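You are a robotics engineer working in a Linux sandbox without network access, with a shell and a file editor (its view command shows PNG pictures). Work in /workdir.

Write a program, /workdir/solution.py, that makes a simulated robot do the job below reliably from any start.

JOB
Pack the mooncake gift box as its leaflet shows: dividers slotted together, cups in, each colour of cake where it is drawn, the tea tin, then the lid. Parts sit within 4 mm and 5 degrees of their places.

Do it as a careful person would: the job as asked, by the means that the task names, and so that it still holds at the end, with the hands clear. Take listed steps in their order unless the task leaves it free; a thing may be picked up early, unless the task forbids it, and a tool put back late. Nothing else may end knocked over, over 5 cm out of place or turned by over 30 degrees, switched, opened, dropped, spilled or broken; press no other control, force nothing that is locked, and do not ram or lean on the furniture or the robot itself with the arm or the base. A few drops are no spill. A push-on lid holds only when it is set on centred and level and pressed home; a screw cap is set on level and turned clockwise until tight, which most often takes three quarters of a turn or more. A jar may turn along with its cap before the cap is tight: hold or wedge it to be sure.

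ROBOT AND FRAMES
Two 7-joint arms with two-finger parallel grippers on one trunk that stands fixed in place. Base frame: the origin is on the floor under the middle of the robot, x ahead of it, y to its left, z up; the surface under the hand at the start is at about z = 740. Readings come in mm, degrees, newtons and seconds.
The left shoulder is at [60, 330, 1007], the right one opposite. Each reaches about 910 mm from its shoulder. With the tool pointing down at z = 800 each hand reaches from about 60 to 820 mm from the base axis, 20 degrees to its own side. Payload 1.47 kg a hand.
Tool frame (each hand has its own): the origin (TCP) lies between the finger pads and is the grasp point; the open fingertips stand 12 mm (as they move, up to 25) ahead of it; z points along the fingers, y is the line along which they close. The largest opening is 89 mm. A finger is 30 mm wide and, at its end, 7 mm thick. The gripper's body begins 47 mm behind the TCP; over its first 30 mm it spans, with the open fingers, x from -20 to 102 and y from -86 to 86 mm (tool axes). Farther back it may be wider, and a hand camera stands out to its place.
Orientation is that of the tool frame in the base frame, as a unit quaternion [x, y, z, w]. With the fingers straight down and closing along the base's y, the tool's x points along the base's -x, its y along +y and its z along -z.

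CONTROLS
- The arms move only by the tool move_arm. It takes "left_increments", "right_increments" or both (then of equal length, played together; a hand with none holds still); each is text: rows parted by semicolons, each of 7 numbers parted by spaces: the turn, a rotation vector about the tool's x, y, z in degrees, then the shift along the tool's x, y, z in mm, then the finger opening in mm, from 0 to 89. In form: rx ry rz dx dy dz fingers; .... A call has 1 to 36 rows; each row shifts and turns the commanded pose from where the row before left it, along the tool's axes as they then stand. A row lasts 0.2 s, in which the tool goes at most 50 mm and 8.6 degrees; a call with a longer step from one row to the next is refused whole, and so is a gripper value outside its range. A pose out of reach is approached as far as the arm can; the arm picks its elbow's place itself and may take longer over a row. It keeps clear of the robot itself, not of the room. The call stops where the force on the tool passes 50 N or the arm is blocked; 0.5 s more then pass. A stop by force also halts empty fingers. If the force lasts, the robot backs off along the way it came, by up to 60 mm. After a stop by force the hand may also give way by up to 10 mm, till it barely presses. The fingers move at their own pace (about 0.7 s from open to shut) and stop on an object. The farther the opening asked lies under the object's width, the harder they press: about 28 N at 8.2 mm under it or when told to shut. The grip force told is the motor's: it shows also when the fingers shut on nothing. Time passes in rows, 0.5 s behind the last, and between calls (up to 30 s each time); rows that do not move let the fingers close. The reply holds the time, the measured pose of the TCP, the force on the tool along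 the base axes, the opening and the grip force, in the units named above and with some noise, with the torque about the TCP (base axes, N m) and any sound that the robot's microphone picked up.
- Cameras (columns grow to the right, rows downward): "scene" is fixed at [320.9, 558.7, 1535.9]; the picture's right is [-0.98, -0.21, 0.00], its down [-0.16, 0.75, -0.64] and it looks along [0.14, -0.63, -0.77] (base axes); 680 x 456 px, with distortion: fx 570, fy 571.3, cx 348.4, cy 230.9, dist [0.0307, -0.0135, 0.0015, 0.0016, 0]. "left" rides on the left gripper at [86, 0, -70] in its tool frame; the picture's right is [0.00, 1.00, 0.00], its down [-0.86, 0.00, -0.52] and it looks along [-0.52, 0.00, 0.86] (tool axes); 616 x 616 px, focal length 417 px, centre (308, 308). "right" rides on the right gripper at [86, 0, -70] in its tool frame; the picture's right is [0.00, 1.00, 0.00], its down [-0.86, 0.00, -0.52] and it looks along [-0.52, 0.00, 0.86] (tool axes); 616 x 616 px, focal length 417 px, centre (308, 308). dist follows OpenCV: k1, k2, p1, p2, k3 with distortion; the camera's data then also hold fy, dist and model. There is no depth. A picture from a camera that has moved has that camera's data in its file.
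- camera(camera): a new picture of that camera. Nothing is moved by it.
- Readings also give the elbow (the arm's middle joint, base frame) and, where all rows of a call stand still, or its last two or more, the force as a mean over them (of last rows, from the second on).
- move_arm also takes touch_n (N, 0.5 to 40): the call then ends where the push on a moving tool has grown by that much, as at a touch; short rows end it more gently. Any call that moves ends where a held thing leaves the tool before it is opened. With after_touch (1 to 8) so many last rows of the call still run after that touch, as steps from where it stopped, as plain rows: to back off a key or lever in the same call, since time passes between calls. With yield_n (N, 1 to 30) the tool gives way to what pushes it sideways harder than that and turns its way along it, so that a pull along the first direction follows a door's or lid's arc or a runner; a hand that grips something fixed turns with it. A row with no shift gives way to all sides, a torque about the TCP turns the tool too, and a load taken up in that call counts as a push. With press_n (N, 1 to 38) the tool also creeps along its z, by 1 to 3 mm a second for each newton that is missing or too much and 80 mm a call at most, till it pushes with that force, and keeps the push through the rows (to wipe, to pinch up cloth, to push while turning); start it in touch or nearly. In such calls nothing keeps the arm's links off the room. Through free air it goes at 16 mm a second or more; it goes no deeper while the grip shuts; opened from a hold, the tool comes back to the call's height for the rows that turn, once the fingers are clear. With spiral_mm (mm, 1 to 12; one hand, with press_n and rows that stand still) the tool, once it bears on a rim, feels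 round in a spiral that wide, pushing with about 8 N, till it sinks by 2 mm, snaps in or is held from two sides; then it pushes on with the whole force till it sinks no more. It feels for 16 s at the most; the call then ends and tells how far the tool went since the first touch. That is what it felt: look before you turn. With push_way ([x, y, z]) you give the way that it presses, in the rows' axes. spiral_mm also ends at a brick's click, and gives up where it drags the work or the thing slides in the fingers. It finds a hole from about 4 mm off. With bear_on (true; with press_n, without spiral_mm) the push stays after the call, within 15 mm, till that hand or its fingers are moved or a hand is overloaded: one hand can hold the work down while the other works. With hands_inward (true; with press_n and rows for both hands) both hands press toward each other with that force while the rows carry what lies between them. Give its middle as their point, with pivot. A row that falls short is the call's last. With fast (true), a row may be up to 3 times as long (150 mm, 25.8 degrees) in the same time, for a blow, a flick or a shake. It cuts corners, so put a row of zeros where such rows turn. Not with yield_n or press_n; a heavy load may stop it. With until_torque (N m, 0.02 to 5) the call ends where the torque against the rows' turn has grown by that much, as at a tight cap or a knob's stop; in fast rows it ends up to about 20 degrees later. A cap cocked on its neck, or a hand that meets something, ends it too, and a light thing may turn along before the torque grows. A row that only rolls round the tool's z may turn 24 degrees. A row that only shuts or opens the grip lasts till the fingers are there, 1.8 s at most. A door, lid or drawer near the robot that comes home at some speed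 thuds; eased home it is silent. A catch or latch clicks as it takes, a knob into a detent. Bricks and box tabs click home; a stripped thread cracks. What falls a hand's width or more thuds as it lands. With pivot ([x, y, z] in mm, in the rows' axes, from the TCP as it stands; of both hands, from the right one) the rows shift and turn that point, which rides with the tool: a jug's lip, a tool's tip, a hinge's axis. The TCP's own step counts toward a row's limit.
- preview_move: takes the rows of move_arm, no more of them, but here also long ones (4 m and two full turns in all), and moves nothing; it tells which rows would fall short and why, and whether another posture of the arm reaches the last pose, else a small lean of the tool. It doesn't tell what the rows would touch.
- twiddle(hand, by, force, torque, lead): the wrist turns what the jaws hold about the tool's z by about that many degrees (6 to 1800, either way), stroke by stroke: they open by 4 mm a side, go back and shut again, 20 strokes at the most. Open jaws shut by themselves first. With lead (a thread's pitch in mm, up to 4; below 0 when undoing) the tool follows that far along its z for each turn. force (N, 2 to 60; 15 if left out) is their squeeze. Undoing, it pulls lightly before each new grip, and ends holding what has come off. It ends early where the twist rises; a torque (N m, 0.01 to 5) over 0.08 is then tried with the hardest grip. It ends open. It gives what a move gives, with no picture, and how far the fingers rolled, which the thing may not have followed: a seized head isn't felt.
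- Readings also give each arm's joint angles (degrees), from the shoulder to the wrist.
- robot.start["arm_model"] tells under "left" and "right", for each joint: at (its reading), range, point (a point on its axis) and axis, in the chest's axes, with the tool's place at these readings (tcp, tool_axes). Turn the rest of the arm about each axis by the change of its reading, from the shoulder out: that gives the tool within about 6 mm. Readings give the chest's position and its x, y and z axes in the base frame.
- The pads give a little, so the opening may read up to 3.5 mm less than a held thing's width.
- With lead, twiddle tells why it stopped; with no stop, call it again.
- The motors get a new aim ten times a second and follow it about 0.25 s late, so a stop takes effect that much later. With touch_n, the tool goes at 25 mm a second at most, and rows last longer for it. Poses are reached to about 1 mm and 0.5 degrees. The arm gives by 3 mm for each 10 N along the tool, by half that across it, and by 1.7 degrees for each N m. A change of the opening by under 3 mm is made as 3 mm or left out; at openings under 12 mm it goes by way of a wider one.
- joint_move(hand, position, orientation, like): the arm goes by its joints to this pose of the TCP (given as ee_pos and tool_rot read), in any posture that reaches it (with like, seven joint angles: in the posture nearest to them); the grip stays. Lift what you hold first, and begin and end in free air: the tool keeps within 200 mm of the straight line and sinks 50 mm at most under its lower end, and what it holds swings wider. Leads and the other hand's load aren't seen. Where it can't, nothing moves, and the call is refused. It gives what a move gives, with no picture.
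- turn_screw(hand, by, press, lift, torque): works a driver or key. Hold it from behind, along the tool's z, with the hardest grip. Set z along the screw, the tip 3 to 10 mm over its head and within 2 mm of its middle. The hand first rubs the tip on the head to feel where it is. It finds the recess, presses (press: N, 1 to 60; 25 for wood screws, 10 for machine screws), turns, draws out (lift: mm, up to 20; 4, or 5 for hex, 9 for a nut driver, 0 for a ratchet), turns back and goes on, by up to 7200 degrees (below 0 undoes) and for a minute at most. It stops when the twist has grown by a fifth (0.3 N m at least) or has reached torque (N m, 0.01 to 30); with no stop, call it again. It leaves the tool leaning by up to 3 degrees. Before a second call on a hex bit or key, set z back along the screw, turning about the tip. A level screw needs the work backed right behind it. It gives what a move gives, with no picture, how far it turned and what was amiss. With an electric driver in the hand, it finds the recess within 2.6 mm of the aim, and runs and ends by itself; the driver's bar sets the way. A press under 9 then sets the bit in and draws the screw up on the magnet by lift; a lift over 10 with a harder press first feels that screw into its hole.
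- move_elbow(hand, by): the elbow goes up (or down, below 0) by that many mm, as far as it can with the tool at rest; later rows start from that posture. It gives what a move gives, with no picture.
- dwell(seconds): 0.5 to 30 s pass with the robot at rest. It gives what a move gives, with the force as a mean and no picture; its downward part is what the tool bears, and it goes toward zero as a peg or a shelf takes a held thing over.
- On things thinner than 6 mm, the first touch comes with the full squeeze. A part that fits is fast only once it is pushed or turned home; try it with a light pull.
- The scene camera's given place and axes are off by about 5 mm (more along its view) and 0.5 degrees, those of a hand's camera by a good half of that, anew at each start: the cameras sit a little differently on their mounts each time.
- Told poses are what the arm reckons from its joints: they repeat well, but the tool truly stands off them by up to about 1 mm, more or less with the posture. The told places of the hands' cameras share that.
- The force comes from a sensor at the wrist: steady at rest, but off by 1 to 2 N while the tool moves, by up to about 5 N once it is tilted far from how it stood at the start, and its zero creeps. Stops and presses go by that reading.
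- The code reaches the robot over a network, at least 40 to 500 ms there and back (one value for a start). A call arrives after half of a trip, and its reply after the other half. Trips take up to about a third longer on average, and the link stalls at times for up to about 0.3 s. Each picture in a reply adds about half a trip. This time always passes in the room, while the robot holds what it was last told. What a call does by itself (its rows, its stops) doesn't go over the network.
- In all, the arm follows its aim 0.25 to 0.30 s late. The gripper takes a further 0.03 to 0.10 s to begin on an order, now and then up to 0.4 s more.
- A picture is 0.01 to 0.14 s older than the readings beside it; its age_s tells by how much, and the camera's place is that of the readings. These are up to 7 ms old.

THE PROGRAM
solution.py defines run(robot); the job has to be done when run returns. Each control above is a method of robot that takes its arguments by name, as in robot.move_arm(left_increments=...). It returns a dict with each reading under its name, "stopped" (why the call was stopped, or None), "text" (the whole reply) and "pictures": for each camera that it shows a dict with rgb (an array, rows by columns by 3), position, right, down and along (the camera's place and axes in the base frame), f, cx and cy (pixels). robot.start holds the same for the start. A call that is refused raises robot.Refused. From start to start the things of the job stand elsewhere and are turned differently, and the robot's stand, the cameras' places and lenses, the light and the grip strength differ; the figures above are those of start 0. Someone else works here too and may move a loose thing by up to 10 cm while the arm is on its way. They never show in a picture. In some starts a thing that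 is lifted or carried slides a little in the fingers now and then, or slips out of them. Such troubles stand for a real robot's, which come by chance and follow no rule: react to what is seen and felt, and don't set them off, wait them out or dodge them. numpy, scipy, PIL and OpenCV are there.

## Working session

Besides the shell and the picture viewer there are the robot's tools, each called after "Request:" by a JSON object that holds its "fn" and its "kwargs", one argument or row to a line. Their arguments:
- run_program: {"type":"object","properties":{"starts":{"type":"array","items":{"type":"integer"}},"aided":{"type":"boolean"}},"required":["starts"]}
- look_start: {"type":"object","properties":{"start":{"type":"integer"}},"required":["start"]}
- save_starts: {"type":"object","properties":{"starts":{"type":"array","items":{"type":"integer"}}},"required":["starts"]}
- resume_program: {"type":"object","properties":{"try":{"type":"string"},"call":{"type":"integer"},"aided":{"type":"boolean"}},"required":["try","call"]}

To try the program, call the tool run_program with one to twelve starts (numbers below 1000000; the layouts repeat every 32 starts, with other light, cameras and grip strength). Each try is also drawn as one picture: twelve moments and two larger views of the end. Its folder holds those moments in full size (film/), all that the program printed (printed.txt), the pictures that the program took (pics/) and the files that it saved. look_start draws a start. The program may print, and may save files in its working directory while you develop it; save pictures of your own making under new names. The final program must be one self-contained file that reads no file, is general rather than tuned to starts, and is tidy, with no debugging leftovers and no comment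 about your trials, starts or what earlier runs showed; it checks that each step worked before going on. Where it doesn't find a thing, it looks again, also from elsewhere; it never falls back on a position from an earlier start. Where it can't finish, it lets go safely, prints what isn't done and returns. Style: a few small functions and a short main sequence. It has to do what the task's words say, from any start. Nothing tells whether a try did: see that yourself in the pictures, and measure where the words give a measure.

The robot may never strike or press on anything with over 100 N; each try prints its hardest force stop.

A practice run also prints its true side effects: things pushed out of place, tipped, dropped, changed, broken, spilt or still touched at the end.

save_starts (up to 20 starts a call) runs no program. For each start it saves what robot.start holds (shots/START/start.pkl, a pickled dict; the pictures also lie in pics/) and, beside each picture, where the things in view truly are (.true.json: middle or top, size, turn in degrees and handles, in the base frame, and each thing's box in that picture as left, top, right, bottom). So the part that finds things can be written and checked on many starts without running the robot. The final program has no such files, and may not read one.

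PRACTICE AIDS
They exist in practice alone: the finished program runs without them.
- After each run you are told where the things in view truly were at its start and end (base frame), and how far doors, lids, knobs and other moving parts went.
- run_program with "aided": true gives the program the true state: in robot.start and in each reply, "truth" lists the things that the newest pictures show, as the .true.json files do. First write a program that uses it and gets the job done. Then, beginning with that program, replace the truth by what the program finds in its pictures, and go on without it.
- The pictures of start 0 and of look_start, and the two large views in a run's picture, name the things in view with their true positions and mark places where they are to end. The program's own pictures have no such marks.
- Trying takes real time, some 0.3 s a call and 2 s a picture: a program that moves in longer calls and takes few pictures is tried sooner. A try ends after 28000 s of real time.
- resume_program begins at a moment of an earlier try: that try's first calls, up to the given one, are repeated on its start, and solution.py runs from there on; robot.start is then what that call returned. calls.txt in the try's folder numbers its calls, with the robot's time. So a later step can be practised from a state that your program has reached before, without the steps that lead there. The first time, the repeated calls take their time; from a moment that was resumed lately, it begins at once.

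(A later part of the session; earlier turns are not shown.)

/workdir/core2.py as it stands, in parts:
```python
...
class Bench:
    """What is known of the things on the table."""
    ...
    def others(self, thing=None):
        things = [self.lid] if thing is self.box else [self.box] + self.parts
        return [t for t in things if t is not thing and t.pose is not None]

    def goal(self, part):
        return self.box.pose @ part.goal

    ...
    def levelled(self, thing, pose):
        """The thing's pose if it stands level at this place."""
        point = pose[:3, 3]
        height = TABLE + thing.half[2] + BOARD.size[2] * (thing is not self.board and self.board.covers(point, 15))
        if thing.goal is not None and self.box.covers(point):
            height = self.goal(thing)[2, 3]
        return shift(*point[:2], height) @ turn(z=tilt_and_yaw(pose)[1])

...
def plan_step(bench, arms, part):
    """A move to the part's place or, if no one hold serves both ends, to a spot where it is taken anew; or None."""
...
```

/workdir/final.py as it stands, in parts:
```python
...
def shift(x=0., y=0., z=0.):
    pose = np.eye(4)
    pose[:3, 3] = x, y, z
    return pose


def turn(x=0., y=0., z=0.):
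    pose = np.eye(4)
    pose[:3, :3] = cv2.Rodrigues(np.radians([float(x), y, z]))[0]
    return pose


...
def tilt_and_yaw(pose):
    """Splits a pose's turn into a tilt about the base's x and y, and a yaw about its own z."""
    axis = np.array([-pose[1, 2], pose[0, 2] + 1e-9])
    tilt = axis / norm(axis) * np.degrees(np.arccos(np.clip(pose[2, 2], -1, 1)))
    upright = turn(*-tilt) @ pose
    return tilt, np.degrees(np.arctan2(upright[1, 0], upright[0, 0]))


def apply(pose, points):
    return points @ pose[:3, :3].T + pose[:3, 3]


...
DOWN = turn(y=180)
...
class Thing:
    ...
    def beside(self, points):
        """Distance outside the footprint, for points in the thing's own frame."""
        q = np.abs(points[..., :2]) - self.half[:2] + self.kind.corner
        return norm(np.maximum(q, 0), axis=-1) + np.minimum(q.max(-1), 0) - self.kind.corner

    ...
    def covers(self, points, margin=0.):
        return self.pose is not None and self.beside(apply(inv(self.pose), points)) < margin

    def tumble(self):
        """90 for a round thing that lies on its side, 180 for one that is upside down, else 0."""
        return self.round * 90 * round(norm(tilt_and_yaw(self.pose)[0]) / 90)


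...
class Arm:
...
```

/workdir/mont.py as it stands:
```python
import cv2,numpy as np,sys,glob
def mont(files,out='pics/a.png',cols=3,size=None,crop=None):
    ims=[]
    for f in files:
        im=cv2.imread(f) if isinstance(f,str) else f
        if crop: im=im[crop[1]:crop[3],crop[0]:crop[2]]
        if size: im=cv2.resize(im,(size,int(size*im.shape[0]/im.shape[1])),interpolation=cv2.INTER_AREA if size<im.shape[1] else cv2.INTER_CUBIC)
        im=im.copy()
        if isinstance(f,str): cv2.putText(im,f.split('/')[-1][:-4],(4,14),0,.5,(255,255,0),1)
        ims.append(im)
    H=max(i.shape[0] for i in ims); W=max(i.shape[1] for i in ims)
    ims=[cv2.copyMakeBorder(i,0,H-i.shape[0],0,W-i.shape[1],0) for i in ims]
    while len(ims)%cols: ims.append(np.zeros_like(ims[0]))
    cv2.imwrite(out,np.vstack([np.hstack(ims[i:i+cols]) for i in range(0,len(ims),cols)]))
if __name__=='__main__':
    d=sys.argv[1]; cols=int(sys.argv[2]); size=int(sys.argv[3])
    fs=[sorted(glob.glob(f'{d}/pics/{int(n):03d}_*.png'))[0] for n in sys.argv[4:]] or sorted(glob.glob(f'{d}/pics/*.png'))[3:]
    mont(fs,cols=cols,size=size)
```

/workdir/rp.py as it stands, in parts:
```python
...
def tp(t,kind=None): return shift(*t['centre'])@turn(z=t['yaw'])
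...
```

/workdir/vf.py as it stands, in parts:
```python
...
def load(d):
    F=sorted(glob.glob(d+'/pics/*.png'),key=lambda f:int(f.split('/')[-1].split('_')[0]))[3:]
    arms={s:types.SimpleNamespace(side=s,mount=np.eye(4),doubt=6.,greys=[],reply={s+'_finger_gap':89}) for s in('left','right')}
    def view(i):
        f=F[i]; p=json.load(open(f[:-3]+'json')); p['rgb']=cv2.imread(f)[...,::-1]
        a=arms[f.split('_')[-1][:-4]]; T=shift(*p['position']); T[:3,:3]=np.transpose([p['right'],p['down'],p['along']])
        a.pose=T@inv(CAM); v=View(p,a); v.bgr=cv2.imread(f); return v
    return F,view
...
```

```bash
cd /workdir && cat core3.py; cat flip.py; cat tail.py
```

```text
# ---------------------------------------------------------------- the job

NUDGES = 1.2, -1.2, 0, 2.4, -2.4, 3.6, -3.6


class Packer:
    def __init__(self, robot):
        self.arms, self.bench = [Arm(robot, 'left'), Arm(robot, 'right')], Bench()
        self.box_measurer = None
        self.lookouts = cycle(((580, 350, 90), (510, 370, 105), (620, 300, 75)))

    def views(self, arm, poses):
        """Pictures from these poses, with the other arm out of the way."""
        self.arms[arm is self.arms[0]].park()
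        views = []
        for pose in poses:
            arm.travel(pose, gap=89)
            views.append(arm.look())
        return views

    def survey(self):
        """Looks the table over, each time from other places, and finds what isn't packed yet."""
        bench, views, (x, z, yaw) = self.bench, [], next(self.lookouts)
        for arm, spots in zip(self.arms, (((x + 20, 200), (x - 100, 430)), ((x, -250), (x, -480)))):
            arm.park()
            views += self.views(arm, [shift(*xy, TABLE + z) @ turn(z=-yaw * arm.sign) @ DOWN for xy in spots])
        if bench.board.pose is None:
            bench.find(bench.board, views)
        bench.update([bench.lid], views)
        if bench.box_is_open():
            bench.find(bench.box, views)
            for arm in self.arms[::-1]:
                self.measure_box(arm)
        bench.update([part for part in bench.parts if not part.packed], views)

    def measure_box(self, arm):
        """Measures the box from three sides; at first from two heights, which tells how the camera is mounted."""
        box = self.bench.box
        heights, mount = ((False, True), (9, 9, 9, .9, .9, .9)) if arm.doubt else ((False,), ())
        views = self.views(arm, [viewpoint(self.bench, arm, box, box.pose @ turn(z=side * arm.sign) @ DOWN, low)
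                                 for side in (270, 180, 90) for low in heights])
        for _ in heights:
            found = fit(box, box.pose, views, (10, 10, 0, 0, 0, 5, *mount))
            if found.weakest < .4:
                raise Trouble('the box is not where it was')
            self.bench.put(box, found.pose)
            arm.mount, arm.doubt, self.box_measurer = arm.mount @ found.mount, 0, arm

    def measure(self, part, views):
        """Measures a part from close by, and which way up it is."""
        if not self.bench.track(part, views):
            raise Trouble(f'the {part.name} is not where it was thought to be')
        if part.round and part.tumble() == (180 if shows_top(part, views) else 0):
            part.pose = part.pose @ turn(y=180)

    def approach(self, part):
        """Measures a part from close by until the hand stands above it as the plan asks."""
        arm = above = None
        for looks in range(5):
            plan = looks > 1 and plan_step(self.bench, [arm], part) or plan_step(self.bench, self.arms, part)
            if not plan:
                break
            wanted = way_up(plan.start, plan.hold)[1]
            if plan.arm is arm and (looks > 2 or arm.effort(above, wanted) < .3):
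                return plan
            arm, above = plan.arm, wanted
            if arm is not self.box_measurer and self.bench.box_is_open():
                self.measure_box(arm)
            self.measure(part, self.views(arm, [viewpoint(self.bench, arm, part, above), above]))
        raise Trouble(f'no hand can get at the {part.name}')

    def come_down(self, part, plan):
        arm, grasp, (clear, above) = plan.arm, plan.start @ plan.hold, way_up(plan.start, plan.hold)
        arm.travel(above, gap=plan.gap)
        if arm.move(clear, grasp, step=5, touch_n=4):
            arm.settle(grasp)
        if norm((arm.pose - grasp)[:3, 3]) > 5:
            arm.move(clear, above)
            raise Trouble(f'the hand met something on its way to the {part.name}')

    def take(self, arm, part):
        """Shuts the fingers in one go: small changes of their opening overshoot, which would dent a cake."""
        for gap in part.kind.gaps[1], max(part.kind.gaps[1] - 4, 0):
            arm.grip(gap)
            if self.holding(arm, part):
                return
        raise Trouble(f'the fingers missed the {part.name}')

    def holding(self, arm, part):
        """As far as the readings tell; they don't show a cup, which is held from inside."""
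        return part.kind is CUP or arm.reply[arm.side + '_grasp_force'] > 1.2 < arm.reply[arm.side + '_finger_gap']

    def check_hold(self, part, plan):
        """Looks that the box is still there, and how the part now sits in the fingers."""
        arm, box = plan.arm, self.bench.box
        view, expected = arm.look(), arm.pose @ inv(plan.hold)
        held = fit(part, expected, [view], part.kind.play)
        if not self.holding(arm, part) or part.small and held.score < .3:
            raise Trouble(f'the {part.name} is not in the hand')
        if box.covers(plan.end[:3, 3]) and part.kind is not LID:
            below = fit(box, box.pose, [view], (4, 4, 0, 0, 0, 1))
            if below.weakest < .15 or norm((below.pose - box.pose)[:3, 3]) > 4:
                raise Trouble('the box is not where it was')
        unmoved = part.small and norm((held.pose - expected)[:3, 3]) < 3.5
        return plan.hold if unmoved or held.score < .4 else inv(held.pose) @ arm.pose

    def lower(self, arm, part, end, hold):
        """Lowers a part by feel; if it catches on an edge, it is tried a little to the side.

        A divider is nudged lengthwise on the box's rim and crosswise on its guides; once in them, it slides home.
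        """
        divider, rim = part.kind in DIVIDERS, (self.bench.box.pose - end)[2, 3] + BOX.size[2] / 2 + part.half[2]
        height, offset, nudges = rim + 4, [0, 0], (cycle(NUDGES), cycle(NUDGES))
        for attempt in range(9):
            down = end @ shift(*offset) @ hold
            arm.move(shift(z=height + 8) @ down, step=10)
            arm.settle(down)
            arm.move(down, step=2.5, touch_n=3)
            height = (arm.pose - down)[2, 3]
            if height < (20 if divider else 7):
                if part.small:
                    arm.settle(end @ hold)
                part.pose = arm.pose @ inv(hold)
                return
            arm.move(shift(z=height + 8) @ down)
            axis = int(height < rim - 7) if divider else attempt % 2
            offset[axis] = next(nudges[axis])
        raise Trouble(f'the {part.name} does not go down')

    def put_back(self, part, plan):
        """A divider that has turned in the fingers is pushed till it stands level in its rack."""
        arm, (clear, above) = plan.arm, way_up(plan.start, plan.hold)
        arm.travel(above, step=25)
        arm.settle(above)
        arm.move(clear, plan.start @ plan.hold, step=2.5, touch_n=14 if part.kind in DIVIDERS else 3)

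    def carry(self, part, plan):
        """Moves a part; if that goes wrong while it is held, it is put back."""
        arm = plan.arm
        try:
            self.take(arm, part)
            arm.move(*way_up(plan.start, plan.hold), step=10)
            arm.travel(way_up(plan.end, plan.hold)[1], step=25)
            self.lower(arm, part, plan.end, self.check_hold(part, plan))
        except Trouble as trouble:
            if self.holding(arm, part) and 'left the tool' not in str(trouble):
                self.put_back(part, plan)
            raise
        finally:
            arm.grip(part.kind.gaps[2])
            arm.move(*way_up(arm.aim @ inv(plan.hold), plan.hold), step=15)

    def transfer(self, part):
        """One move of a part, and a look at where it and the box are then."""
        bench, plan = self.bench, self.approach(part)
        if bench.in_place(part):
            return
        self.come_down(part, plan)
        self.carry(part, plan)
        arm = plan.arm
        views = self.views(arm, [arm.aim, viewpoint(bench, arm, part, arm.aim)])
        if bench.box_is_open():
            self.measure_box(arm)
        self.measure(part, views)

    def pack(self, part):
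        """Works on a part until it is seen in its place; after any trouble the table is looked over anew."""
        unsure = not part.seen
        for attempt in range(10):
            try:
                if unsure:
                    self.survey()
                if part.pose is None:
                    raise Trouble(f'the {part.name} was not found')
                if not self.bench.in_place(part):
                    self.transfer(part)
                part.packed, unsure = self.bench.in_place(part, 2.5 if attempt < 2 else 3.7), False
            except Trouble as trouble:
                print(f'{part.name}: {trouble}')
                unsure = True
            if part.packed:
                part.pose = self.bench.goal(part)
                break
        return part.packed


def run(robot):
    packer = Packer(robot)
    if not all(packer.pack(part) for part in packer.bench.parts):
        print('Not done:', ', '.join(part.name for part in packer.bench.parts if not part.packed))
    for arm in packer.arms:
        with suppress(Trouble):
            arm.park()


def flipped():
    old_pack, old_top, invert = Packer.pack, shows_top, [False]

    def top(part, views):
        r = old_top(part, views)
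        log('  shows_top', r, f'{part.relief:.3f}')
        return bool(r) != invert[0]

    def pack(self, part):
        i = self.bench.parts.index(part)
        if part.round and (i + int(self.bench.board.pose[0, 3])) % 2:
            invert[0] = True
            log('FLIPPING', part.name)
            for _ in range(4):
                try:
                    self.transfer(part)
                    if not part.tumble():
                        break
                except Trouble:
                    with suppress(Trouble):
                        self.survey()
            invert[0] = False
            log('FLIPPED', part.name)
        return old_pack(self, part)
    Packer.pack = pack
    globals()['shows_top'] = top


flipped()


# ================================================================ development logging (not part of the final file)
import pickle, sys, time, traceback
np.set_printoptions(suppress=True, precision=1, linewidth=220)
LOG, REC, STATE = open('log.txt', 'w'), [], dict(truth=[], last=[], t=0, pics=0, calls=0)
NAMES = {BOX.size: 'mooncake box', LID.size: 'mooncake box lid', LONG.size: 'long divider', SHORT.size: 'short divider',
         CUP.size: 'cake cup', CAKE.size: 'mooncake', TIN.size: 'tea tin'}


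def log(*a):
    LOG.write(f"[{STATE['calls']} p{STATE['pics'] + 2} {STATE['t']:.0f}s] " + ' '.join(map(str, a)) + '\n')
    LOG.flush()


def versus(thing, pose):
    tilt, yaw = tilt_and_yaw(pose)
    text = f'{pose[:3, 3]} tilt {norm(tilt):.0f}'
    same = [t for t in STATE['truth'] if t['name'] == NAMES.get(thing.kind.size)]
    if same:
        p = (pose @ shift(z=12.5 * (thing.kind is LID)))[:3, 3]
        t = min(same, key=lambda t: norm(p - t['centre']))
        text += f" ERR {p - t['centre']} truetilt {t['tilt']}" + (f" dyaw {(yaw - t['yaw'] + 45) % 90 - 45:.1f}" if thing.kind.symmetry >= 90 else '')
    return text


class Spy:
    def __init__(self, robot):
        self.robot, self.start, self.Refused = robot, robot.start, robot.Refused
        self.keep('start', {}, robot.start)

    def keep(self, name, args, r):
        REC.append((name, args, {**r, 'pictures': {c: {k: v for k, v in p.items() if k != 'rgb'} for c, p in r.get('pictures', {}).items()}}))

    def __getattr__(self, name):
        def call(**args):
            STATE['calls'] += 1
            r = getattr(self.robot, name)(**args)
            STATE['dt'] = r.get('t', STATE['t']) - STATE['t']
            STATE['t'] = r.get('t', STATE['t'])
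            for line in r['text'].split('\n'):
                if not line.startswith(('left', 'right', 'chest', 't:', 'stopped in', 'taken')):
                    log('   said:', line[:200])
            self.keep(name, args, r)
            if name == 'camera':
                STATE['pics'] += 1
                STATE['truth'] = (r.get('truth') or []) + [t for t in STATE['last'] if STATE['t'] - t['when'] < 8]
                STATE['last'] = [{**t, 'when': STATE['t']} for t in r.get('truth') or []]
            if r.get('stopped'):
                side = 'left' if 'left_increments' in args else 'right'
                log('   stop:', r['stopped'], r[side + '_ee_pos'], r[side + '_contact_force'])
            return r
        return call


def wrap(owner, name, after):
    old = getattr(owner, name) if owner else globals()[name]

    def new(*a, **k):
        r = old(*a, **k)
        after(r, *a, **k)
        return r
    setattr(owner, name, new) if owner else globals().__setitem__(name, new)


def fitted(r, thing, guess, views, spread, screens=()):
    if spread[:6] == thing.kind.play:
        d = inv(guess) @ r.pose
        log(f'  held {thing.name} {r.score:.2f} moved', d[:3, 3], angles(d), versus(thing, r.pose), '| guess', versus(thing, guess))
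    if tuple(spread) == (4, 4, 0, 0, 0, 1):
        log(f'  hoverbox {r.score:.2f}/{r.weakest:.2f}', versus(thing, r.pose))
    if tuple(spread) == (10, 10, 0, 0, 0, 5):
        log(f'  rebox {r.score:.2f}/{r.weakest:.2f}', (r.pose - guess)[:2, 3], versus(thing, r.pose))
    if len(spread) == 12:
        log(f'  calib {r.score:.2f}/{r.weakest:.2f}', str(r.mount[:3, 3].round(2).tolist()).replace(',', ''), str(angles(r.mount).round(3).tolist()).replace(',', ''), versus(thing, r.pose))


def noted(self, *a):
    Exception.__init__(self, *a)
    log('TROUBLE', *a)


Trouble.__init__ = noted
wrap(None, 'fit', fitted)
wrap(Bench, 'best_fit', lambda r, *a: STATE.update(fit=r))
wrap(Bench, 'track', lambda r, b, t, v: log(f"  track {t.name} {r} {STATE['fit'].score:.2f}/{STATE['fit'].newest:.2f}/{STATE['fit'].weakest:.2f}", versus(t, STATE['fit'].pose),
                                            *(['togoal', (inv(b.goal(t)) @ t.pose)[:3, 3]] if t.goal is not None and b.box.covers(t.pose[:3, 3]) else [])))
wrap(Bench, 'search', lambda r, b, t, v: log(f'  search {t.name}', 'NOT FOUND' if not t.seen else t.pose[:3, 3], '' if not t.seen else f'{norm(tilt_and_yaw(t.pose)[0]):.0f}'))
wrap(Packer, 'approach', lambda p, s, t: log(f'PLAN {t.name} {p.arm.side} lean {norm(tilt_and_yaw(p.hold @ DOWN)[0]):.0f}', np.array(p.arm.posture(p.start @ p.hold)), np.array(p.arm.posture(p.end @ p.hold)), 'to', p.end[:3, 3]))
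wrap(Arm, 'grip', lambda r, a, *g: log(f"  grip {g[-1]} ({STATE['dt']:.1f}s):", a.reply[a.side + '_finger_gap'], a.reply[a.side + '_grasp_force'], a.pose[:3, 3], a.reply[a.side + '_contact_force'], a.reply[a.side + '_joint angles']))
wrap(Packer, 'pack', lambda r, s, t: log('PACKED' if r else 'GAVE UP', t.name))
real_run = run


def run(robot):
    t0 = time.process_time()
    try:
        real_run(Spy(robot))
    except BaseException:
        log(traceback.format_exc())
        print(traceback.format_exc()[-600:])
    finally:
        log('END cpu', time.process_time() - t0)
        pickle.dump(REC, open('rec.pkl', 'wb'))
```

```bash
cd /workdir && ls; ls tries 2>/dev/null | tail -30; cat k17.py; cat sh.py; cat rp.py; cat lo.sh fl.sh; cat ed.py
```

```text
__pycache__
b1.py
b10.py
b11.py
b12.py
b13.py
b14.py
b15.py
b2.py
b2a.py
b2b.py
b3.py
b4.py
b5.py
b6.py
b7.py
b8.py
b9.py
ba.py
c1.py
c2.py
cal0.py
col0.py
col1.py
col2.py
core.py
core2.py
core2_v1.py
core2_v2.py
core2_v3.py
core2_v4.py
core3.py
core3_v2.py
core3_v3.py
core3_v4.py
core_v1.py
core_v2.py
core_v3.py
core_v4.py
d1.py
d2.py
d3.py
d4.py
data0.py
divt.py
ds.py
e1.py
e2.py
e3.py
ed.py
ev.py
fake.py
final.py
final_v1.py
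final_v2.py
fl.sh
flip.py
g1.py
g2.py
griptest.py
gt2.py
gt3.py
gt4.py
gt5.py
hist.py
k1.py
k10.py
k11.py
k12.py
k13.py
k14.py
k15.py
k16.py
k17.py
k2.py
k3.py
k4.py
k5.py
k6.py
k7.py
k8.py
k9.py
leaf0.py
lg.py
lib0.py
lo.sh
mk.sh
mont.py
motion0.py
o1.txt
o2.txt
o3.txt
o35.txt
o36.txt
o4.txt
o62.txt
o78.txt
oA.txt
oB.txt
pics
rp.py
rr.py
runs
sh.py
shots
solution.py
st.py
st2.py
start0
t1.py
t10.py
t11.py
t12.py
t2.py
t3.py
t4.py
t5.py
t6.py
t7.py
t8.py
t9.py
tab.py
tab2.py
tail.py
v1.py
v2.py
v3.py
v4.py
var62.py
var78.py
varA.py
varB.py
vf.py
vision0.py
vision1.py
x1.py
x2.py
x3.py
x4.py
x5.py
x6.py
x7.py
from rp import *
import types
S=pickle.load(open('shots/23/start.pkl','rb')); arms=[Arm(types.SimpleNamespace(start=S),s) for s in('left','right')]
b=Bench(); b.box.pose=shift(571,-91,776)@turn(z=-3); b.board.pose=b.box.pose@shift(55,0,-30); b.lid.pose=shift(714,135,761.5)@turn(z=-3)
for p in b.parts[:10]: p.pose=b.goal(p)
g=b.parts[10]; b.parts[11].pose=shift(484,-434,767.5); b.parts[12].pose=shift(434,-263,764); b.parts[13].pose=shift(477,-340,772.5)
for yaw in 90,135,270,315:
    g.pose=shift(725,-95,775)@turn(z=yaw)@turn(y=-90); t=time.time(); p=plan_step(b,arms,g); print(yaw,p and (p.arm.side,p.end[:3,3]),round(time.time()-t,1))
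    for lean in (0,7,15,22,30):
        for d,h in list(holds(g,lean,90))[:2 if lean else 1]: print('  ',lean,[(a.side,round(r,1)) for a,_,r in stances(b,arms,g,g.pose,h,62,2)],end='')
    print()
"""sh.py size cols RUN:pic ...  raw pictures"""
import sys,glob
from mont import *
ims=[]
for a in sys.argv[3:]:
    r,ns=a.split(':'); F=sorted(glob.glob(f'runs/{r}/pics/*.png'),key=lambda f:int(f.split('/')[-1].split('_')[0]))
    for n in ns.split(','):
        im=np.uint8(255*(cv2.imread(F[int(n)])/255.)**.75); cv2.putText(im,f'{r} p{n}',(4,22),0,.8,(255,255,0),2); ims.append(im)
mont(ims,cols=int(sys.argv[2]),size=int(sys.argv[1]))
"""Rebuilds the views of a recorded run."""
import pickle,glob,sys,time,re
exec(open('core.py').read()+open('core2.py').read()+open('core3.py').read())
from mont import mont
np.set_printoptions(suppress=True,precision=1,linewidth=200)
class FA:
    def __init__(s,side): s.side=side; s.mount=np.eye(4); s.doubt=0.; s.greys=[]
def tpose(r,side):
    P=shift(*r[side+'_ee_pos']); P[:3,:3]=Rotation.from_quat(r[side+'_tool_rot']).as_matrix(); return P
class Run:
    def __init__(s,name):
        s.name=name; s.rec=pickle.load(open(f'runs/{name}/rec.pkl','rb')); s.A={k:FA(k) for k in ('left','right')}; s.pics={}; s.cache={}
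        n=2; last=s.rec[0][2]
        for i,(nm,a,r) in enumerate(s.rec):
            if nm=='camera': n+=1; s.pics[n]=(i,a['camera'],r,last)
            else: last=r
        s.files=sorted(glob.glob(f'runs/{name}/pics/*.png'),key=lambda f:int(f.split('/')[-1].split('_')[0]))
        s.log=open(f'runs/{name}/log.txt').read()
        for side,ns in (('left',(3,4)),('right',(5,6))):
            for n in ns: s.view(n)
        for m in re.finditer(r'p(\d+) \d+s\]   calib \S+ \[(.*?)\] \[(.*?)\]',s.log):
            a=s.A[s.pics[int(m[1])][1]]; a.mount=a.mount@shift(*map(float,m[2].split()))@turn(*map(float,m[3].split()))
    def view(s,n):
        if n not in s.cache:
            i,side,r,last=s.pics[n]; a=s.A[side]; a.pose=tpose(last,side); a.reply=last
            rgb=cv2.imread(s.files[n])[...,::-1]
            v=View({**r['pictures'][side],'rgb':rgb},a); v.raw=rgb; v.tool=a.pose; v.truth=r.get('truth'); v.gap=last[side+'_finger_gap']
            if len(s.cache)>14: s.cache.pop(next(iter(s.cache)))
            s.cache[n]=v
        return s.cache[n]
def draw(v,thing,pose,reach=None,screens=(),gamma=.6):
    im=np.uint8(255*(v.raw[...,::-1]/255.)**gamma).copy()
    im[(v.free>0)!=(cv2.erode(v.free,np.ones((3,3)))>0)]=(255,0,255)
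    if thing is not None:
        e=edges(thing,pose,v,np.eye(4),reach or 10,screens)
        for p,q,t,w in zip(v.project(apply(pose,e.points)),e.pixels,e.trust,e.weight):
            cv2.circle(im,tuple(np.int32(p*16)),24,(0,255,255) if w else (128,128,128),-1,16,4)
            if t>.05: cv2.circle(im,tuple(np.int32(q*16)),24,(0,int(100+155*t),0),-1,16,4)
    return im
def tp(t,kind=None): return shift(*t['centre'])@turn(z=t['yaw'])
import os
exec(os.environ.get('PATCH',''))
sed -E 's/^\[([0-9]+) (p[0-9]+) [0-9]+s\] +/\1 \2 /; s/ +/ /g; s/the force on the tool changed by as much as was asked; the commanded pose now lies on the row.s line, as far as the tool got/TOUCH/; s/; the commanded pose[^[]*/ /; s/the force on the tool changed by as much as was asked/TOUCH/; s/(grip .*\]) \[[^]]*\]$/\1/' runs/$1/log.txt | cut -c1-230
awk '/FLIPPING/{on=1;n=$5" "$6} on&&(/FLIP|PLAN|TROUBLE|stop:|said:|PACKED|GAVE/||index($0,"track "n)||index($0,"search "n)){print} /PACKED|GAVE/{on=0}' runs/$1/log.txt | sed -E 's/^\[[0-9]+ (p[0-9]+) [0-9]+s\] +/\1 /; s/ +/ /g; s/track \w+ \w+ //; s/togoal.*//' | cut -c1-150 | head -${2:-200}
def edit(f,*pairs):
    s=open(f).read()
    for a,b in zip(pairs[::2],pairs[1::2]):
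        assert s.count(a)==1,(s.count(a),a)
        s=s.replace(a,b)
    open(f,'w').write(s)
```

```bash
cd /workdir && ls runs | tail -14; cat runs/039_start1015/printed.txt; wc -l runs/039_start1015/calls.txt; ls runs/039_start1015/pics | wc -l; ls runs/039_start1015; grep -n -i "left the tool\|thud" runs/039_start1015/calls.txt | head; sed -n 1,12p runs/039_start1015/calls.txt | cut -c1-200; df -h . | tail -1
```

```text
038_start26
038_start7
039_start1012
039_start1013
039_start1014
039_start1015
039_start1016
039_start1017
039_start1018
039_start1019
039_start1020
039_start1021
039_start1022
039_start1023
green cake: stopped in row 9 (right hand): the held thing left the tool; the commanded pose is now the measured one
green cake: no hand can get at the green cake
green cake: no hand can get at the green cake
green cake: no hand can get at the green cake
green cake: no hand can get at the green cake
green cake: no hand can get at the green cake
green cake: no hand can get at the green cake
green cake: no hand can get at the green cake
green cake: no hand can get at the green cake
Not done: green cake, white cake, purple cake, tea tin, lid
601 runs/039_start1015/calls.txt
414
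calls.txt
film
film.png
pics
printed.txt
solution.py
1 5.1 s joint_move
2 10.5 s joint_move
3 13.4 s move_arm
4 13.9 s camera
5 16.6 s move_arm
6 17.2 s camera
7 18.9 s joint_move
8 21.4 s move_arm
9 21.9 s camera
10 24.7 s move_arm
11 25.2 s camera
12 37.9 s move_arm
/dev/vda        252G  9.8G   72G  12% /
```

```bash
cd /workdir && python3 sh.py 400 3 039_start1020:-8,-7,-6
```

```text
(no output)
```

View /workdir/pics/a.png

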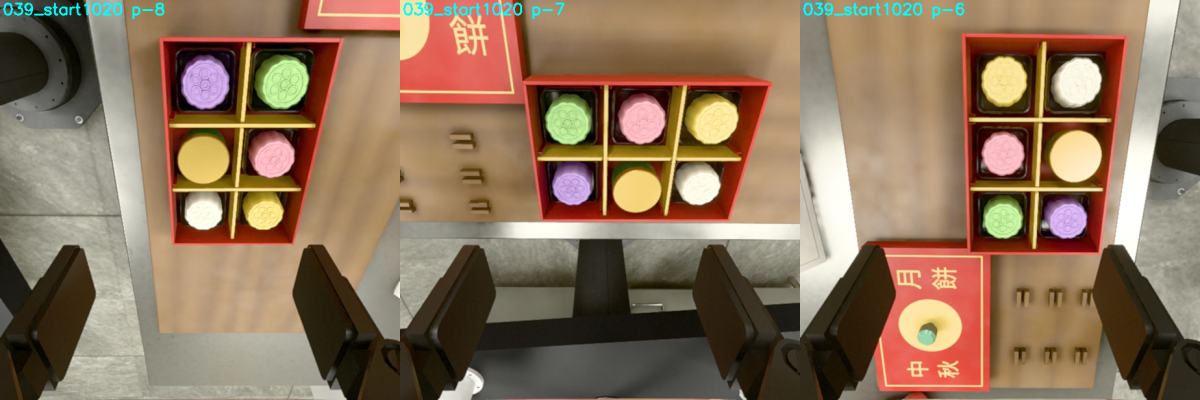

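```bash
cd /workdir && awk '$4=="camera"{n++} {printf "%s:%s%s ", $1, substr($4,1,1), ($4=="camera"? n+2 : "")}' runs/039_start1015/calls.txt | fold -w 220 | tail -22; ls runs/039_start1015/pics | head -12
```

```text
1:j 2:j 3:m 4:c3 5:m 6:c4 7:j 8:m 9:c5 10:m 11:c6 12:m 13:c7 14:m 15:c8 16:m 17:c9 18:m 19:c10 20:m 21:c11 22:m 23:c12 24:m 25:j 26:m 27:c13 28:m 29:c14 30:m 31:c15 32:m 33:c16 34:m 35:c17 36:m 37:c18 38:m 39:c19 40:m 41
:c20 42:m 43:m 44:m 45:m 46:m 47:m 48:m 49:m 50:c21 51:m 52:m 53:m 54:m 55:m 56:m 57:m 58:m 59:c22 60:m 61:c23 62:m 63:c24 64:m 65:c25 66:m 67:c26 68:m 69:c27 70:m 71:c28 72:m 73:m 74:m 75:m 76:m 77:m 78:m 79:m 80:c29 81
:m 82:m 83:m 84:m 85:m 86:m 87:c30 88:m 89:c31 90:m 91:m 92:c32 93:m 94:c33 95:m 96:c34 97:m 98:c35 99:m 100:c36 101:m 102:m 103:m 104:m 105:m 106:c37 107:m 108:m 109:m 110:m 111:m 112:m 113:c38 114:m 115:c39 116:m 117:m
 118:c40 119:m 120:c41 121:m 122:c42 123:j 124:m 125:c43 126:m 127:c44 128:m 129:c45 130:m 131:c46 132:m 133:c47 134:m 135:m 136:m 137:m 138:m 139:m 140:c48 141:m 142:m 143:m 144:m 145:m 146:m 147:m 148:m 149:m 150:m 151
:m 152:c49 153:m 154:c50 155:m 156:c51 157:m 158:c52 159:m 160:c53 161:m 162:c54 163:m 164:c55 165:m 166:m 167:m 168:m 169:m 170:c56 171:m 172:m 173:m 174:m 175:m 176:m 177:m 178:m 179:m 180:c57 181:m 182:c58 183:m 184:c
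59 185:m 186:c60 187:m 188:c61 189:m 190:c62 191:m 192:c63 193:m 194:m 195:m 196:m 197:m 198:m 199:m 200:m 201:c64 202:m 203:m 204:m 205:m 206:m 207:m 208:m 209:m 210:c65 211:m 212:c66 213:m 214:c67 215:m 216:c68 217:m 2
18:c69 219:m 220:c70 221:m 222:c71 223:m 224:m 225:m 226:m 227:m 228:m 229:m 230:c72 231:m 232:m 233:m 234:m 235:m 236:m 237:m 238:m 239:m 240:c73 241:m 242:c74 243:m 244:c75 245:m 246:c76 247:m 248:c77 249:m 250:c78 251
:m 252:c79 253:m 254:m 255:m 256:m 257:m 258:c80 259:m 260:m 261:m 262:m 263:m 264:m 265:m 266:m 267:m 268:m 269:m 270:c81 271:m 272:c82 273:m 274:m 275:c83 276:m 277:c84 278:m 279:c85 280:m 281:c86 282:m 283:c87 284:m 2
85:m 286:m 287:m 288:m 289:c88 290:m 291:m 292:m 293:m 294:m 295:m 296:m 297:c89 298:m 299:c90 300:m 301:c91 302:m 303:c92 304:m 305:c93 306:m 307:c94 308:m 309:c95 310:m 311:m 312:m 313:m 314:m 315:m 316:m 317:m 318:c96
 319:m 320:m 321:m 322:m 323:m 324:m 325:m 326:m 327:c97 328:m 329:c98 330:m 331:c99 332:m 333:c100 334:m 335:c101 336:m 337:c102 338:m 339:c103 340:m 341:m 342:m 343:m 344:m 345:m 346:m 347:m 348:m 349:j 350:m 351:c104 
352:m 353:c105 354:j 355:m 356:c106 357:m 358:c107 359:m 360:c108 361:m 362:c109 363:m 364:c110 365:j 366:m 367:c111 368:m 369:c112 370:m 371:c113 372:j 373:m 374:c114 375:m 376:c115 377:m 378:c116 379:m 380:c117 381:m 3
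82:c118 383:m 384:c119 385:m 386:c120 387:m 388:m 389:m 390:m 391:m 392:m 393:m 394:m 395:c121 396:m 397:m 398:m 399:m 400:m 401:m 402:m 403:m 404:m 405:m 406:c122 407:m 408:c123 409:m 410:c124 411:m 412:c125 413:m 414:c
126 415:j 416:m 417:c127 418:m 419:c128 420:j 421:m 422:c129 423:m 424:c130 425:m 426:c131 427:m 428:c132 429:m 430:c133 431:j 432:m 433:c134 434:m 435:c135 436:m 437:c136 438:j 439:m 440:c137 441:m 442:c138 443:j 444:m 
445:c139 446:m 447:c140 448:m 449:c141 450:m 451:c142 452:m 453:c143 454:j 455:m 456:c144 457:m 458:c145 459:m 460:c146 461:j 462:m 463:c147 464:m 465:c148 466:j 467:m 468:c149 469:m 470:c150 471:m 472:c151 473:m 474:c15
2 475:m 476:c153 477:j 478:m 479:c154 480:m 481:c155 482:m 483:c156 484:j 485:m 486:c157 487:m 488:c158 489:j 490:m 491:c159 492:m 493:c160 494:m 495:c161 496:m 497:c162 498:m 499:c163 500:j 501:m 502:c164 503:m 504:c165
 505:m 506:c166 507:j 508:m 509:c167 510:m 511:c168 512:m 513:c169 514:m 515:c170 516:m 517:c171 518:m 519:j 520:m 521:c172 522:m 523:c173 524:j 525:m 526:c174 527:m 528:c175 529:m 530:c176 531:m 532:c177 533:m 534:c178 
535:j 536:m 537:c179 538:m 539:c180 540:m 541:c181 542:j 543:m 544:c182 545:m 546:c183 547:j 548:m 549:c184 550:m 551:c185 552:m 553:c186 554:m 555:c187 556:m 557:c188 558:j 559:m 560:c189 561:m 562:c190 563:m 564:c191 5
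65:j 566:m 567:c192 568:m 569:c193 570:j 571:m 572:c194 573:m 574:c195 575:m 576:c196 577:m 578:c197 579:m 580:c198 581:j 582:m 583:m 584:c199 585:m 586:c200 587:m 588:c201 589:j 590:m 591:c202 592:m 593:c203 594:m 595:c
204 596:m 597:c205 598:m 599:c206 600:m 601:j 000_left.json
000_left.png
000_right.json
000_right.png
000_scene.json
000_scene.png
006_left.json
006_left.png
009_left.json
009_left.png
012_right.json
012_right.png
```

```bash
cd /workdir && python3 sh.py 380 4 039_start1015:103,106,109,117,118,119,120,121,122,123,140,141
```

```text
(no output)
```

View /workdir/pics/a.png

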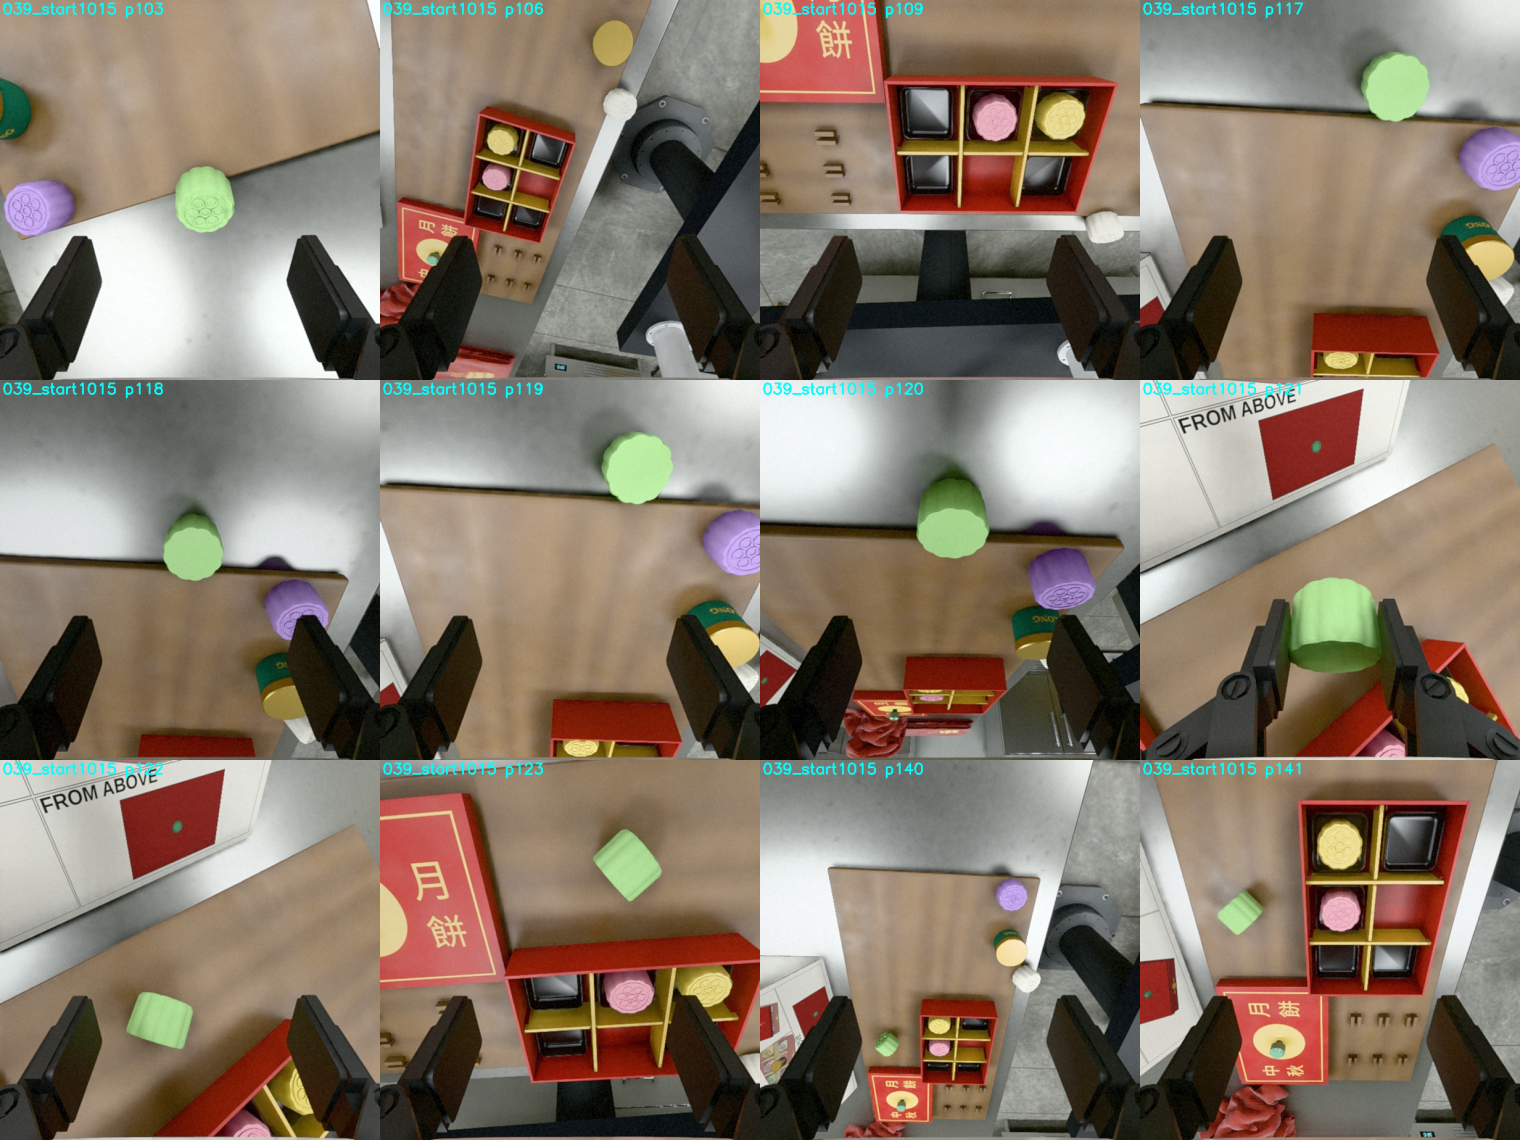

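```bash
cd /workdir && ls shots | tr '\n' ' '; ls shots/23 shots/23/pics; python3 -c "
import json
for t in json.load(open('shots/23/pics/000_scene.true.json')): print({k:v for k,v in t.items() if k in ('name','centre','yaw','size')})
" ; cat k16.py | head -40
```

```text
0 1 10 11 12 13 14 15 16 17 18 19 2 20 21 22 23 24 25 26 27 28 29 3 30 31 4 5 6 7 8 9 shots/23:
pics
start.pkl

shots/23/pics:
000_left.json
000_left.png
000_left.true.json
000_right.json
000_right.png
000_right.true.json
000_scene.json
000_scene.png
000_scene.true.json
from ed import edit
edit('core2.py',"if thing.kind in (BOX, LID) and pose[0, 0] < 0:","if thing.kind in (BOARD, BOX, LID) and pose[0, 0] < 0:",
'"""Level poses on the board with room around them, the roomy ones near the box first."""','"""Level poses on the board, clear of the things and the racks; the roomy ones near the box first."""',
"""    for end in ends:
        plan = plan_move(bench, arms, part, part.pose, end)
        if plan:
            return plan
    raise Trouble(f'no hand can get at the {part.name}')
""","""    return next(filter(None, (plan_move(bench, arms, part, part.pose, end) for end in ends)), None)
""",
'"""A move to the part\'s place or, if no one hold serves both ends, to a spot where it is taken anew."""','"""A move to the part\'s place or, if no one hold serves both ends, to a spot where it is taken anew; or None."""')
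s=open('core3.py').read()
a=s.index('    def approach('); b=s.index('    def come_down(')
s=s[:a]+'''    def approach(self, part):
        """Measures a part from close by until the hand stands above it as the plan asks."""
        arm = above = None
        for looks in range(5):
            plan = looks > 1 and plan_step(self.bench, [arm], part) or plan_step(self.bench, self.arms, part)
            if not plan:
                break
            wanted = way_up(plan.start, plan.hold)[1]
            if plan.arm is arm and (looks > 2 or arm.effort(above, wanted) < .3):
                return plan
            arm, above = plan.arm, wanted
            if arm is not self.box_measurer and self.bench.box_is_open():
                self.measure_box(arm)
            self.measure(part, self.views(arm, [viewpoint(self.bench, arm, part, above), above]))
        raise Trouble(f'no hand can get at the {part.name}')

'''+s[b:]
open('core3.py','w').write(s)Traceback (most recent call last):
  File "<string>", line 3, in <module>
    for t in json.load(open('shots/23/pics/000_scene.true.json')): print({k:v for k,v in t.items() if k in ('name','centre','yaw','size')})
                                                                                         ^^^^^^^
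AttributeError: 'str' object has no attribute 'items'
```

```bash
cd /workdir && python3 -c "
import json
d=json.load(open('shots/23/pics/000_scene.true.json'))
print(d.keys())
for k,v in d.items():
    if isinstance(v,list):
        for t in v: print({k:v for k,v in t.items() if k in ('name','centre','yaw','size')})
for s in range(32):
    d=json.load(open(f'shots/{s}/pics/000_scene.true.json'))
    T=[v for v in d.values() if isinstance(v,list)][0]
    print(s,len(T),[(t['centre'],t['yaw']) for t in T if t['name']=='mooncake box'])
"
```

```text
dict_keys(['time_s', 'things'])
{'name': 'long divider', 'centre': [590.0, 157.0, 770.0], 'size': [214.0, 3.0, 36.0], 'yaw': -93.0}
{'name': 'short divider', 'centre': [500.0, 162.0, 770.0], 'size': [144.0, 3.0, 36.0], 'yaw': -93.0}
{'name': 'short divider', 'centre': [545.0, 160.0, 770.0], 'size': [144.0, 3.0, 36.0], 'yaw': -93.0}
{'name': 'cake cup', 'centre': [730.0, -31.0, 761.0], 'size': [57.0, 57.0, 18.0], 'yaw': 88.0}
{'name': 'mooncake', 'centre': [619.0, -476.0, 764.0], 'size': [46.0, 46.0, 31.0], 'yaw': -44.0}
{'name': 'cake cup', 'centre': [728.0, -157.0, 761.0], 'size': [57.0, 57.0, 18.0], 'yaw': -89.0}
{'name': 'mooncake', 'centre': [441.0, -166.0, 764.0], 'size': [46.0, 46.0, 31.0], 'yaw': 73.0}
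{'name': 'cake cup', 'centre': [713.0, -236.0, 761.0], 'size': [57.0, 57.0, 18.0], 'yaw': -93.0}
{'name': 'mooncake', 'centre': [550.0, -343.0, 767.0], 'size': [46.0, 46.0, 31.0], 'yaw': -6.0}
{'name': 'cake cup', 'centre': [711.0, -363.0, 761.0], 'size': [57.0, 57.0, 18.0], 'yaw': 10.0}
{'name': 'mooncake', 'centre': [484.0, -434.0, 767.0], 'size': [46.0, 46.0, 31.0], 'yaw': 164.0}
{'name': 'cake cup', 'centre': [737.0, -482.0, 759.0], 'size': [57.0, 57.0, 18.0], 'yaw': 11.0}
{'name': 'mooncake', 'centre': [434.0, -263.0, 764.0], 'size': [46.0, 46.0, 31.0], 'yaw': 3.0}
{'name': 'tea tin', 'centre': [477.0, -340.0, 772.0], 'size': [54.0, 54.0, 41.0], 'yaw': -22.0}
{'name': 'mooncake box lid', 'centre': [714.0, 135.0, 774.0], 'size': [231.0, 161.0, 44.0], 'yaw': -93.0}
{'name': 'mooncake box', 'centre': [570.0, -92.0, 776.0], 'size': [222.0, 152.0, 48.0], 'yaw': -93.0}
0 16 [([488.0, -79.0, 776.0], -90.0)]
1 16 [([543.0, 8.0, 776.0], -90.0)]
2 16 [([538.0, -100.0, 776.0], -90.0)]
3 16 [([501.0, -118.0, 776.0], -92.0)]
4 16 [([592.0, 8.0, 776.0], -86.0)]
5 16 [([549.0, 20.0, 776.0], -85.0)]
6 16 [([501.0, -3.0, 776.0], -96.0)]
7 16 [([522.0, 4.0, 776.0], -85.0)]
8 16 [([555.0, -29.0, 776.0], -88.0)]
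9 16 [([478.0, 74.0, 776.0], -87.0)]
10 16 [([507.0, 61.0, 776.0], -87.0)]
11 16 [([589.0, -158.0, 776.0], -95.0)]
12 16 [([542.0, -56.0, 776.0], -87.0)]
13 16 [([547.0, -7.0, 776.0], -86.0)]
14 16 [([536.0, 2.0, 776.0], -96.0)]
15 16 [([472.0, 17.0, 776.0], -92.0)]
16 16 [([470.0, 19.0, 776.0], -97.0)]
17 16 [([491.0, 17.0, 776.0], -87.0)]
18 16 [([456.0, -50.0, 776.0], -90.0)]
19 16 [([532.0, 116.0, 776.0], -85.0)]
20 16 [([488.0, 18.0, 776.0], -86.0)]
21 16 [([448.0, -84.0, 776.0], -94.0)]
22 16 [([453.0, 63.0, 776.0], -91.0)]
23 16 [([570.0, -92.0, 776.0], -93.0)]
24 16 [([583.0, -38.0, 776.0], -91.0)]
25 16 [([454.0, -36.0, 776.0], -90.0)]
26 16 [([488.0, -100.0, 776.0], -95.0)]
27 16 [([571.0, -13.0, 776.0], -95.0)]
28 16 [([577.0, -91.0, 776.0], -96.0)]
29 16 [([502.0, 63.0, 776.0], -92.0)]
30 16 [([567.0, -99.0, 776.0], -91.0)]
31 16 [([486.0, 62.0, 776.0], -84.0)]
```

```bash
cd /workdir && cat > mc.py <<'EOF'
"""Monte Carlo of the righting chain: mc.py seed0 n"""
from rp import *
import types,json
def world(s,k,rng):
    S=pickle.load(open(f'shots/{s}/start.pkl','rb')); arms=[Arm(types.SimpleNamespace(start=S),q) for q in('left','right')]
    T=json.load(open(f'shots/{s}/pics/000_scene.true.json'))['things']; G=lambda n:[t for t in T if t['name']==n]
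    b=Bench(); b.box.pose=tp(G('mooncake box')[0])@turn(z=90); b.board.pose=b.box.pose@shift(55,0,-30); b.lid.pose=tp(G('mooncake box lid')[0])@turn(z=90)@shift(z=-12.5)
    cakes=G('mooncake'); rng.shuffle(cakes)
    for p,t in zip(b.parts[8:14],cakes+G('tea tin')): p.pose=tp(t)
    for p in b.parts[:8+k]: p.pose=b.goal(p)
    arms[0].pose=arms[0].rest; arms[0].parked=True
    return b,arms,b.parts[8+k]
bad=0; N=int(sys.argv[2]); steps=[]; t0=time.time(); worst=0
for seed in range(int(sys.argv[1]),int(sys.argv[1])+N):
    rng=np.random.default_rng(seed); s=rng.integers(32); b,arms,g=world(s,rng.integers(6),rng); home=g.pose[:3,3].copy()
    while True:
        u=rng.random()**2; p=home*(1-u)+b.goal(g)[:3,3]*u+np.r_[rng.normal(0,50,2),0]
        q=apply(inv(b.board.pose),p)
        if min(t.beside(apply(inv(t.pose),p)) for t in b.others(g))>g.half[0]+3 and (b.board.covers(p,-5) or not b.board.covers(p,26) and q[0]>-170 and q[0]<170): break
    true=rng.choice([90,180]); right=rng.random()<.5
    g.pose=b.levelled(g,shift(*p))@turn(z=rng.uniform(0,360)); lie=shift(z=g.half[0]-g.half[2])
    g.pose=lie@g.pose@turn(y=-90) if true==90 else g.pose@turn(y=180)
    story=[]; right=right or true==180
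    for n in range(9):
        t=time.time(); plan=plan_step(b,arms,g); worst=max(worst,time.time()-t)
        story.append(f"{g.tumble()}@{g.pose[:2,3].round()}y{np.degrees(np.arctan2(g.pose[1,2],g.pose[0,2])):.0f}"+(f" {plan.arm.side[0]}{norm(tilt_and_yaw(plan.start@plan.hold@DOWN)[0]):.0f}>{norm(tilt_and_yaw(plan.end@plan.hold@DOWN)[0]):.0f}" if plan else ''))
        if not plan or b.box.covers(plan.end[:3,3]): break
        tilt=norm(tilt_and_yaw(plan.end)[0]); yaw=np.degrees(np.arctan2(plan.end[1,2],plan.end[0,2])); plan.arm.pose=plan.end@plan.hold
        base=b.levelled(g,shift(*plan.end[:3,3]+np.r_[rng.normal(0,8,2),0]))
        if 45<tilt<135: g.pose=lie@base@turn(z=yaw+rng.normal(0,12))@turn(y=90)
        else: g.pose=base@turn(y=180*((tilt<45)!=right)); right=True
    steps.append(n+1)
    if not plan or n==8: bad+=1
    if not plan or n==8 or len(sys.argv)>3: print(seed,s,g.name,'|'.join(story),'' if plan else 'DEAD',flush=True)
print('bad',bad,'of',N,'steps',np.mean(steps),'secs',round(time.time()-t0),'worst',round(worst,1))
EOF
(timeout 560 python3 mc.py 0 100 > o1.txt &  timeout 560 python3 mc.py 100 100 > o2.txt; wait); cat o1.txt o2.txt
```

```text
2 26 pink cake 90@[ 449. -238.]y-126 DEAD
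14 4 purple cake 90@[513. 156.]y-28 l24>66|180@[ 610. -180.]y0 l15>50|90@[759.  12.]y-83 DEAD
19 18 green cake 90@[ 354. -145.]y-120 DEAD
22 24 green cake 90@[ 684. -228.]y-161 DEAD
35 3 green cake 90@[611. -71.]y112 DEAD
37 5 purple cake 180@[ 632. -240.]y66 l30>35|90@[723.  28.]y-78 DEAD
50 25 purple cake 90@[ 408. -230.]y-62 DEAD
57 2 purple cake 90@[ 456. -455.]y162 DEAD
63 14 white cake 90@[ 612. -151.]y176 DEAD
77 1 purple cake 90@[ 464. -293.]y-45 DEAD
86 30 white cake 90@[ 516. -279.]y147 DEAD
94 1 pink cake 90@[441.  -3.]y-70 DEAD
97 4 purple cake 90@[487.  14.]y-54 DEAD
bad 13 of 100 steps 2.95 secs 493 worst 52.8
102 14 yellow cake 90@[ 551. -217.]y178 DEAD
113 9 yellow cake 90@[ 537. -190.]y173 DEAD
116 7 pink cake 90@[ 518. -153.]y-172 DEAD
117 4 tea tin 180@[ 517. -278.]y-159 l22>43|90@[746.  30.]y-89 DEAD
120 10 tea tin 90@[600. -80.]y173 DEAD
130 23 green cake 180@[ 685. -212.]y0 r22>45|90@[729. -96.]y-66 DEAD
150 16 yellow cake 90@[ 382. -110.]y-69 DEAD
157 1 pink cake 90@[439. -14.]y58 DEAD
158 13 tea tin 180@[ 500. -188.]y-91 l7>58|90@[706.   3.]y-73 DEAD
164 17 yellow cake 90@[ 487. -179.]y164 DEAD
196 8 tea tin 180@[ 517. -341.]y35 l30>35|90@[726. -26.]y-80 DEAD
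bad 11 of 100 steps 2.86 secs 373 worst 42.2
```

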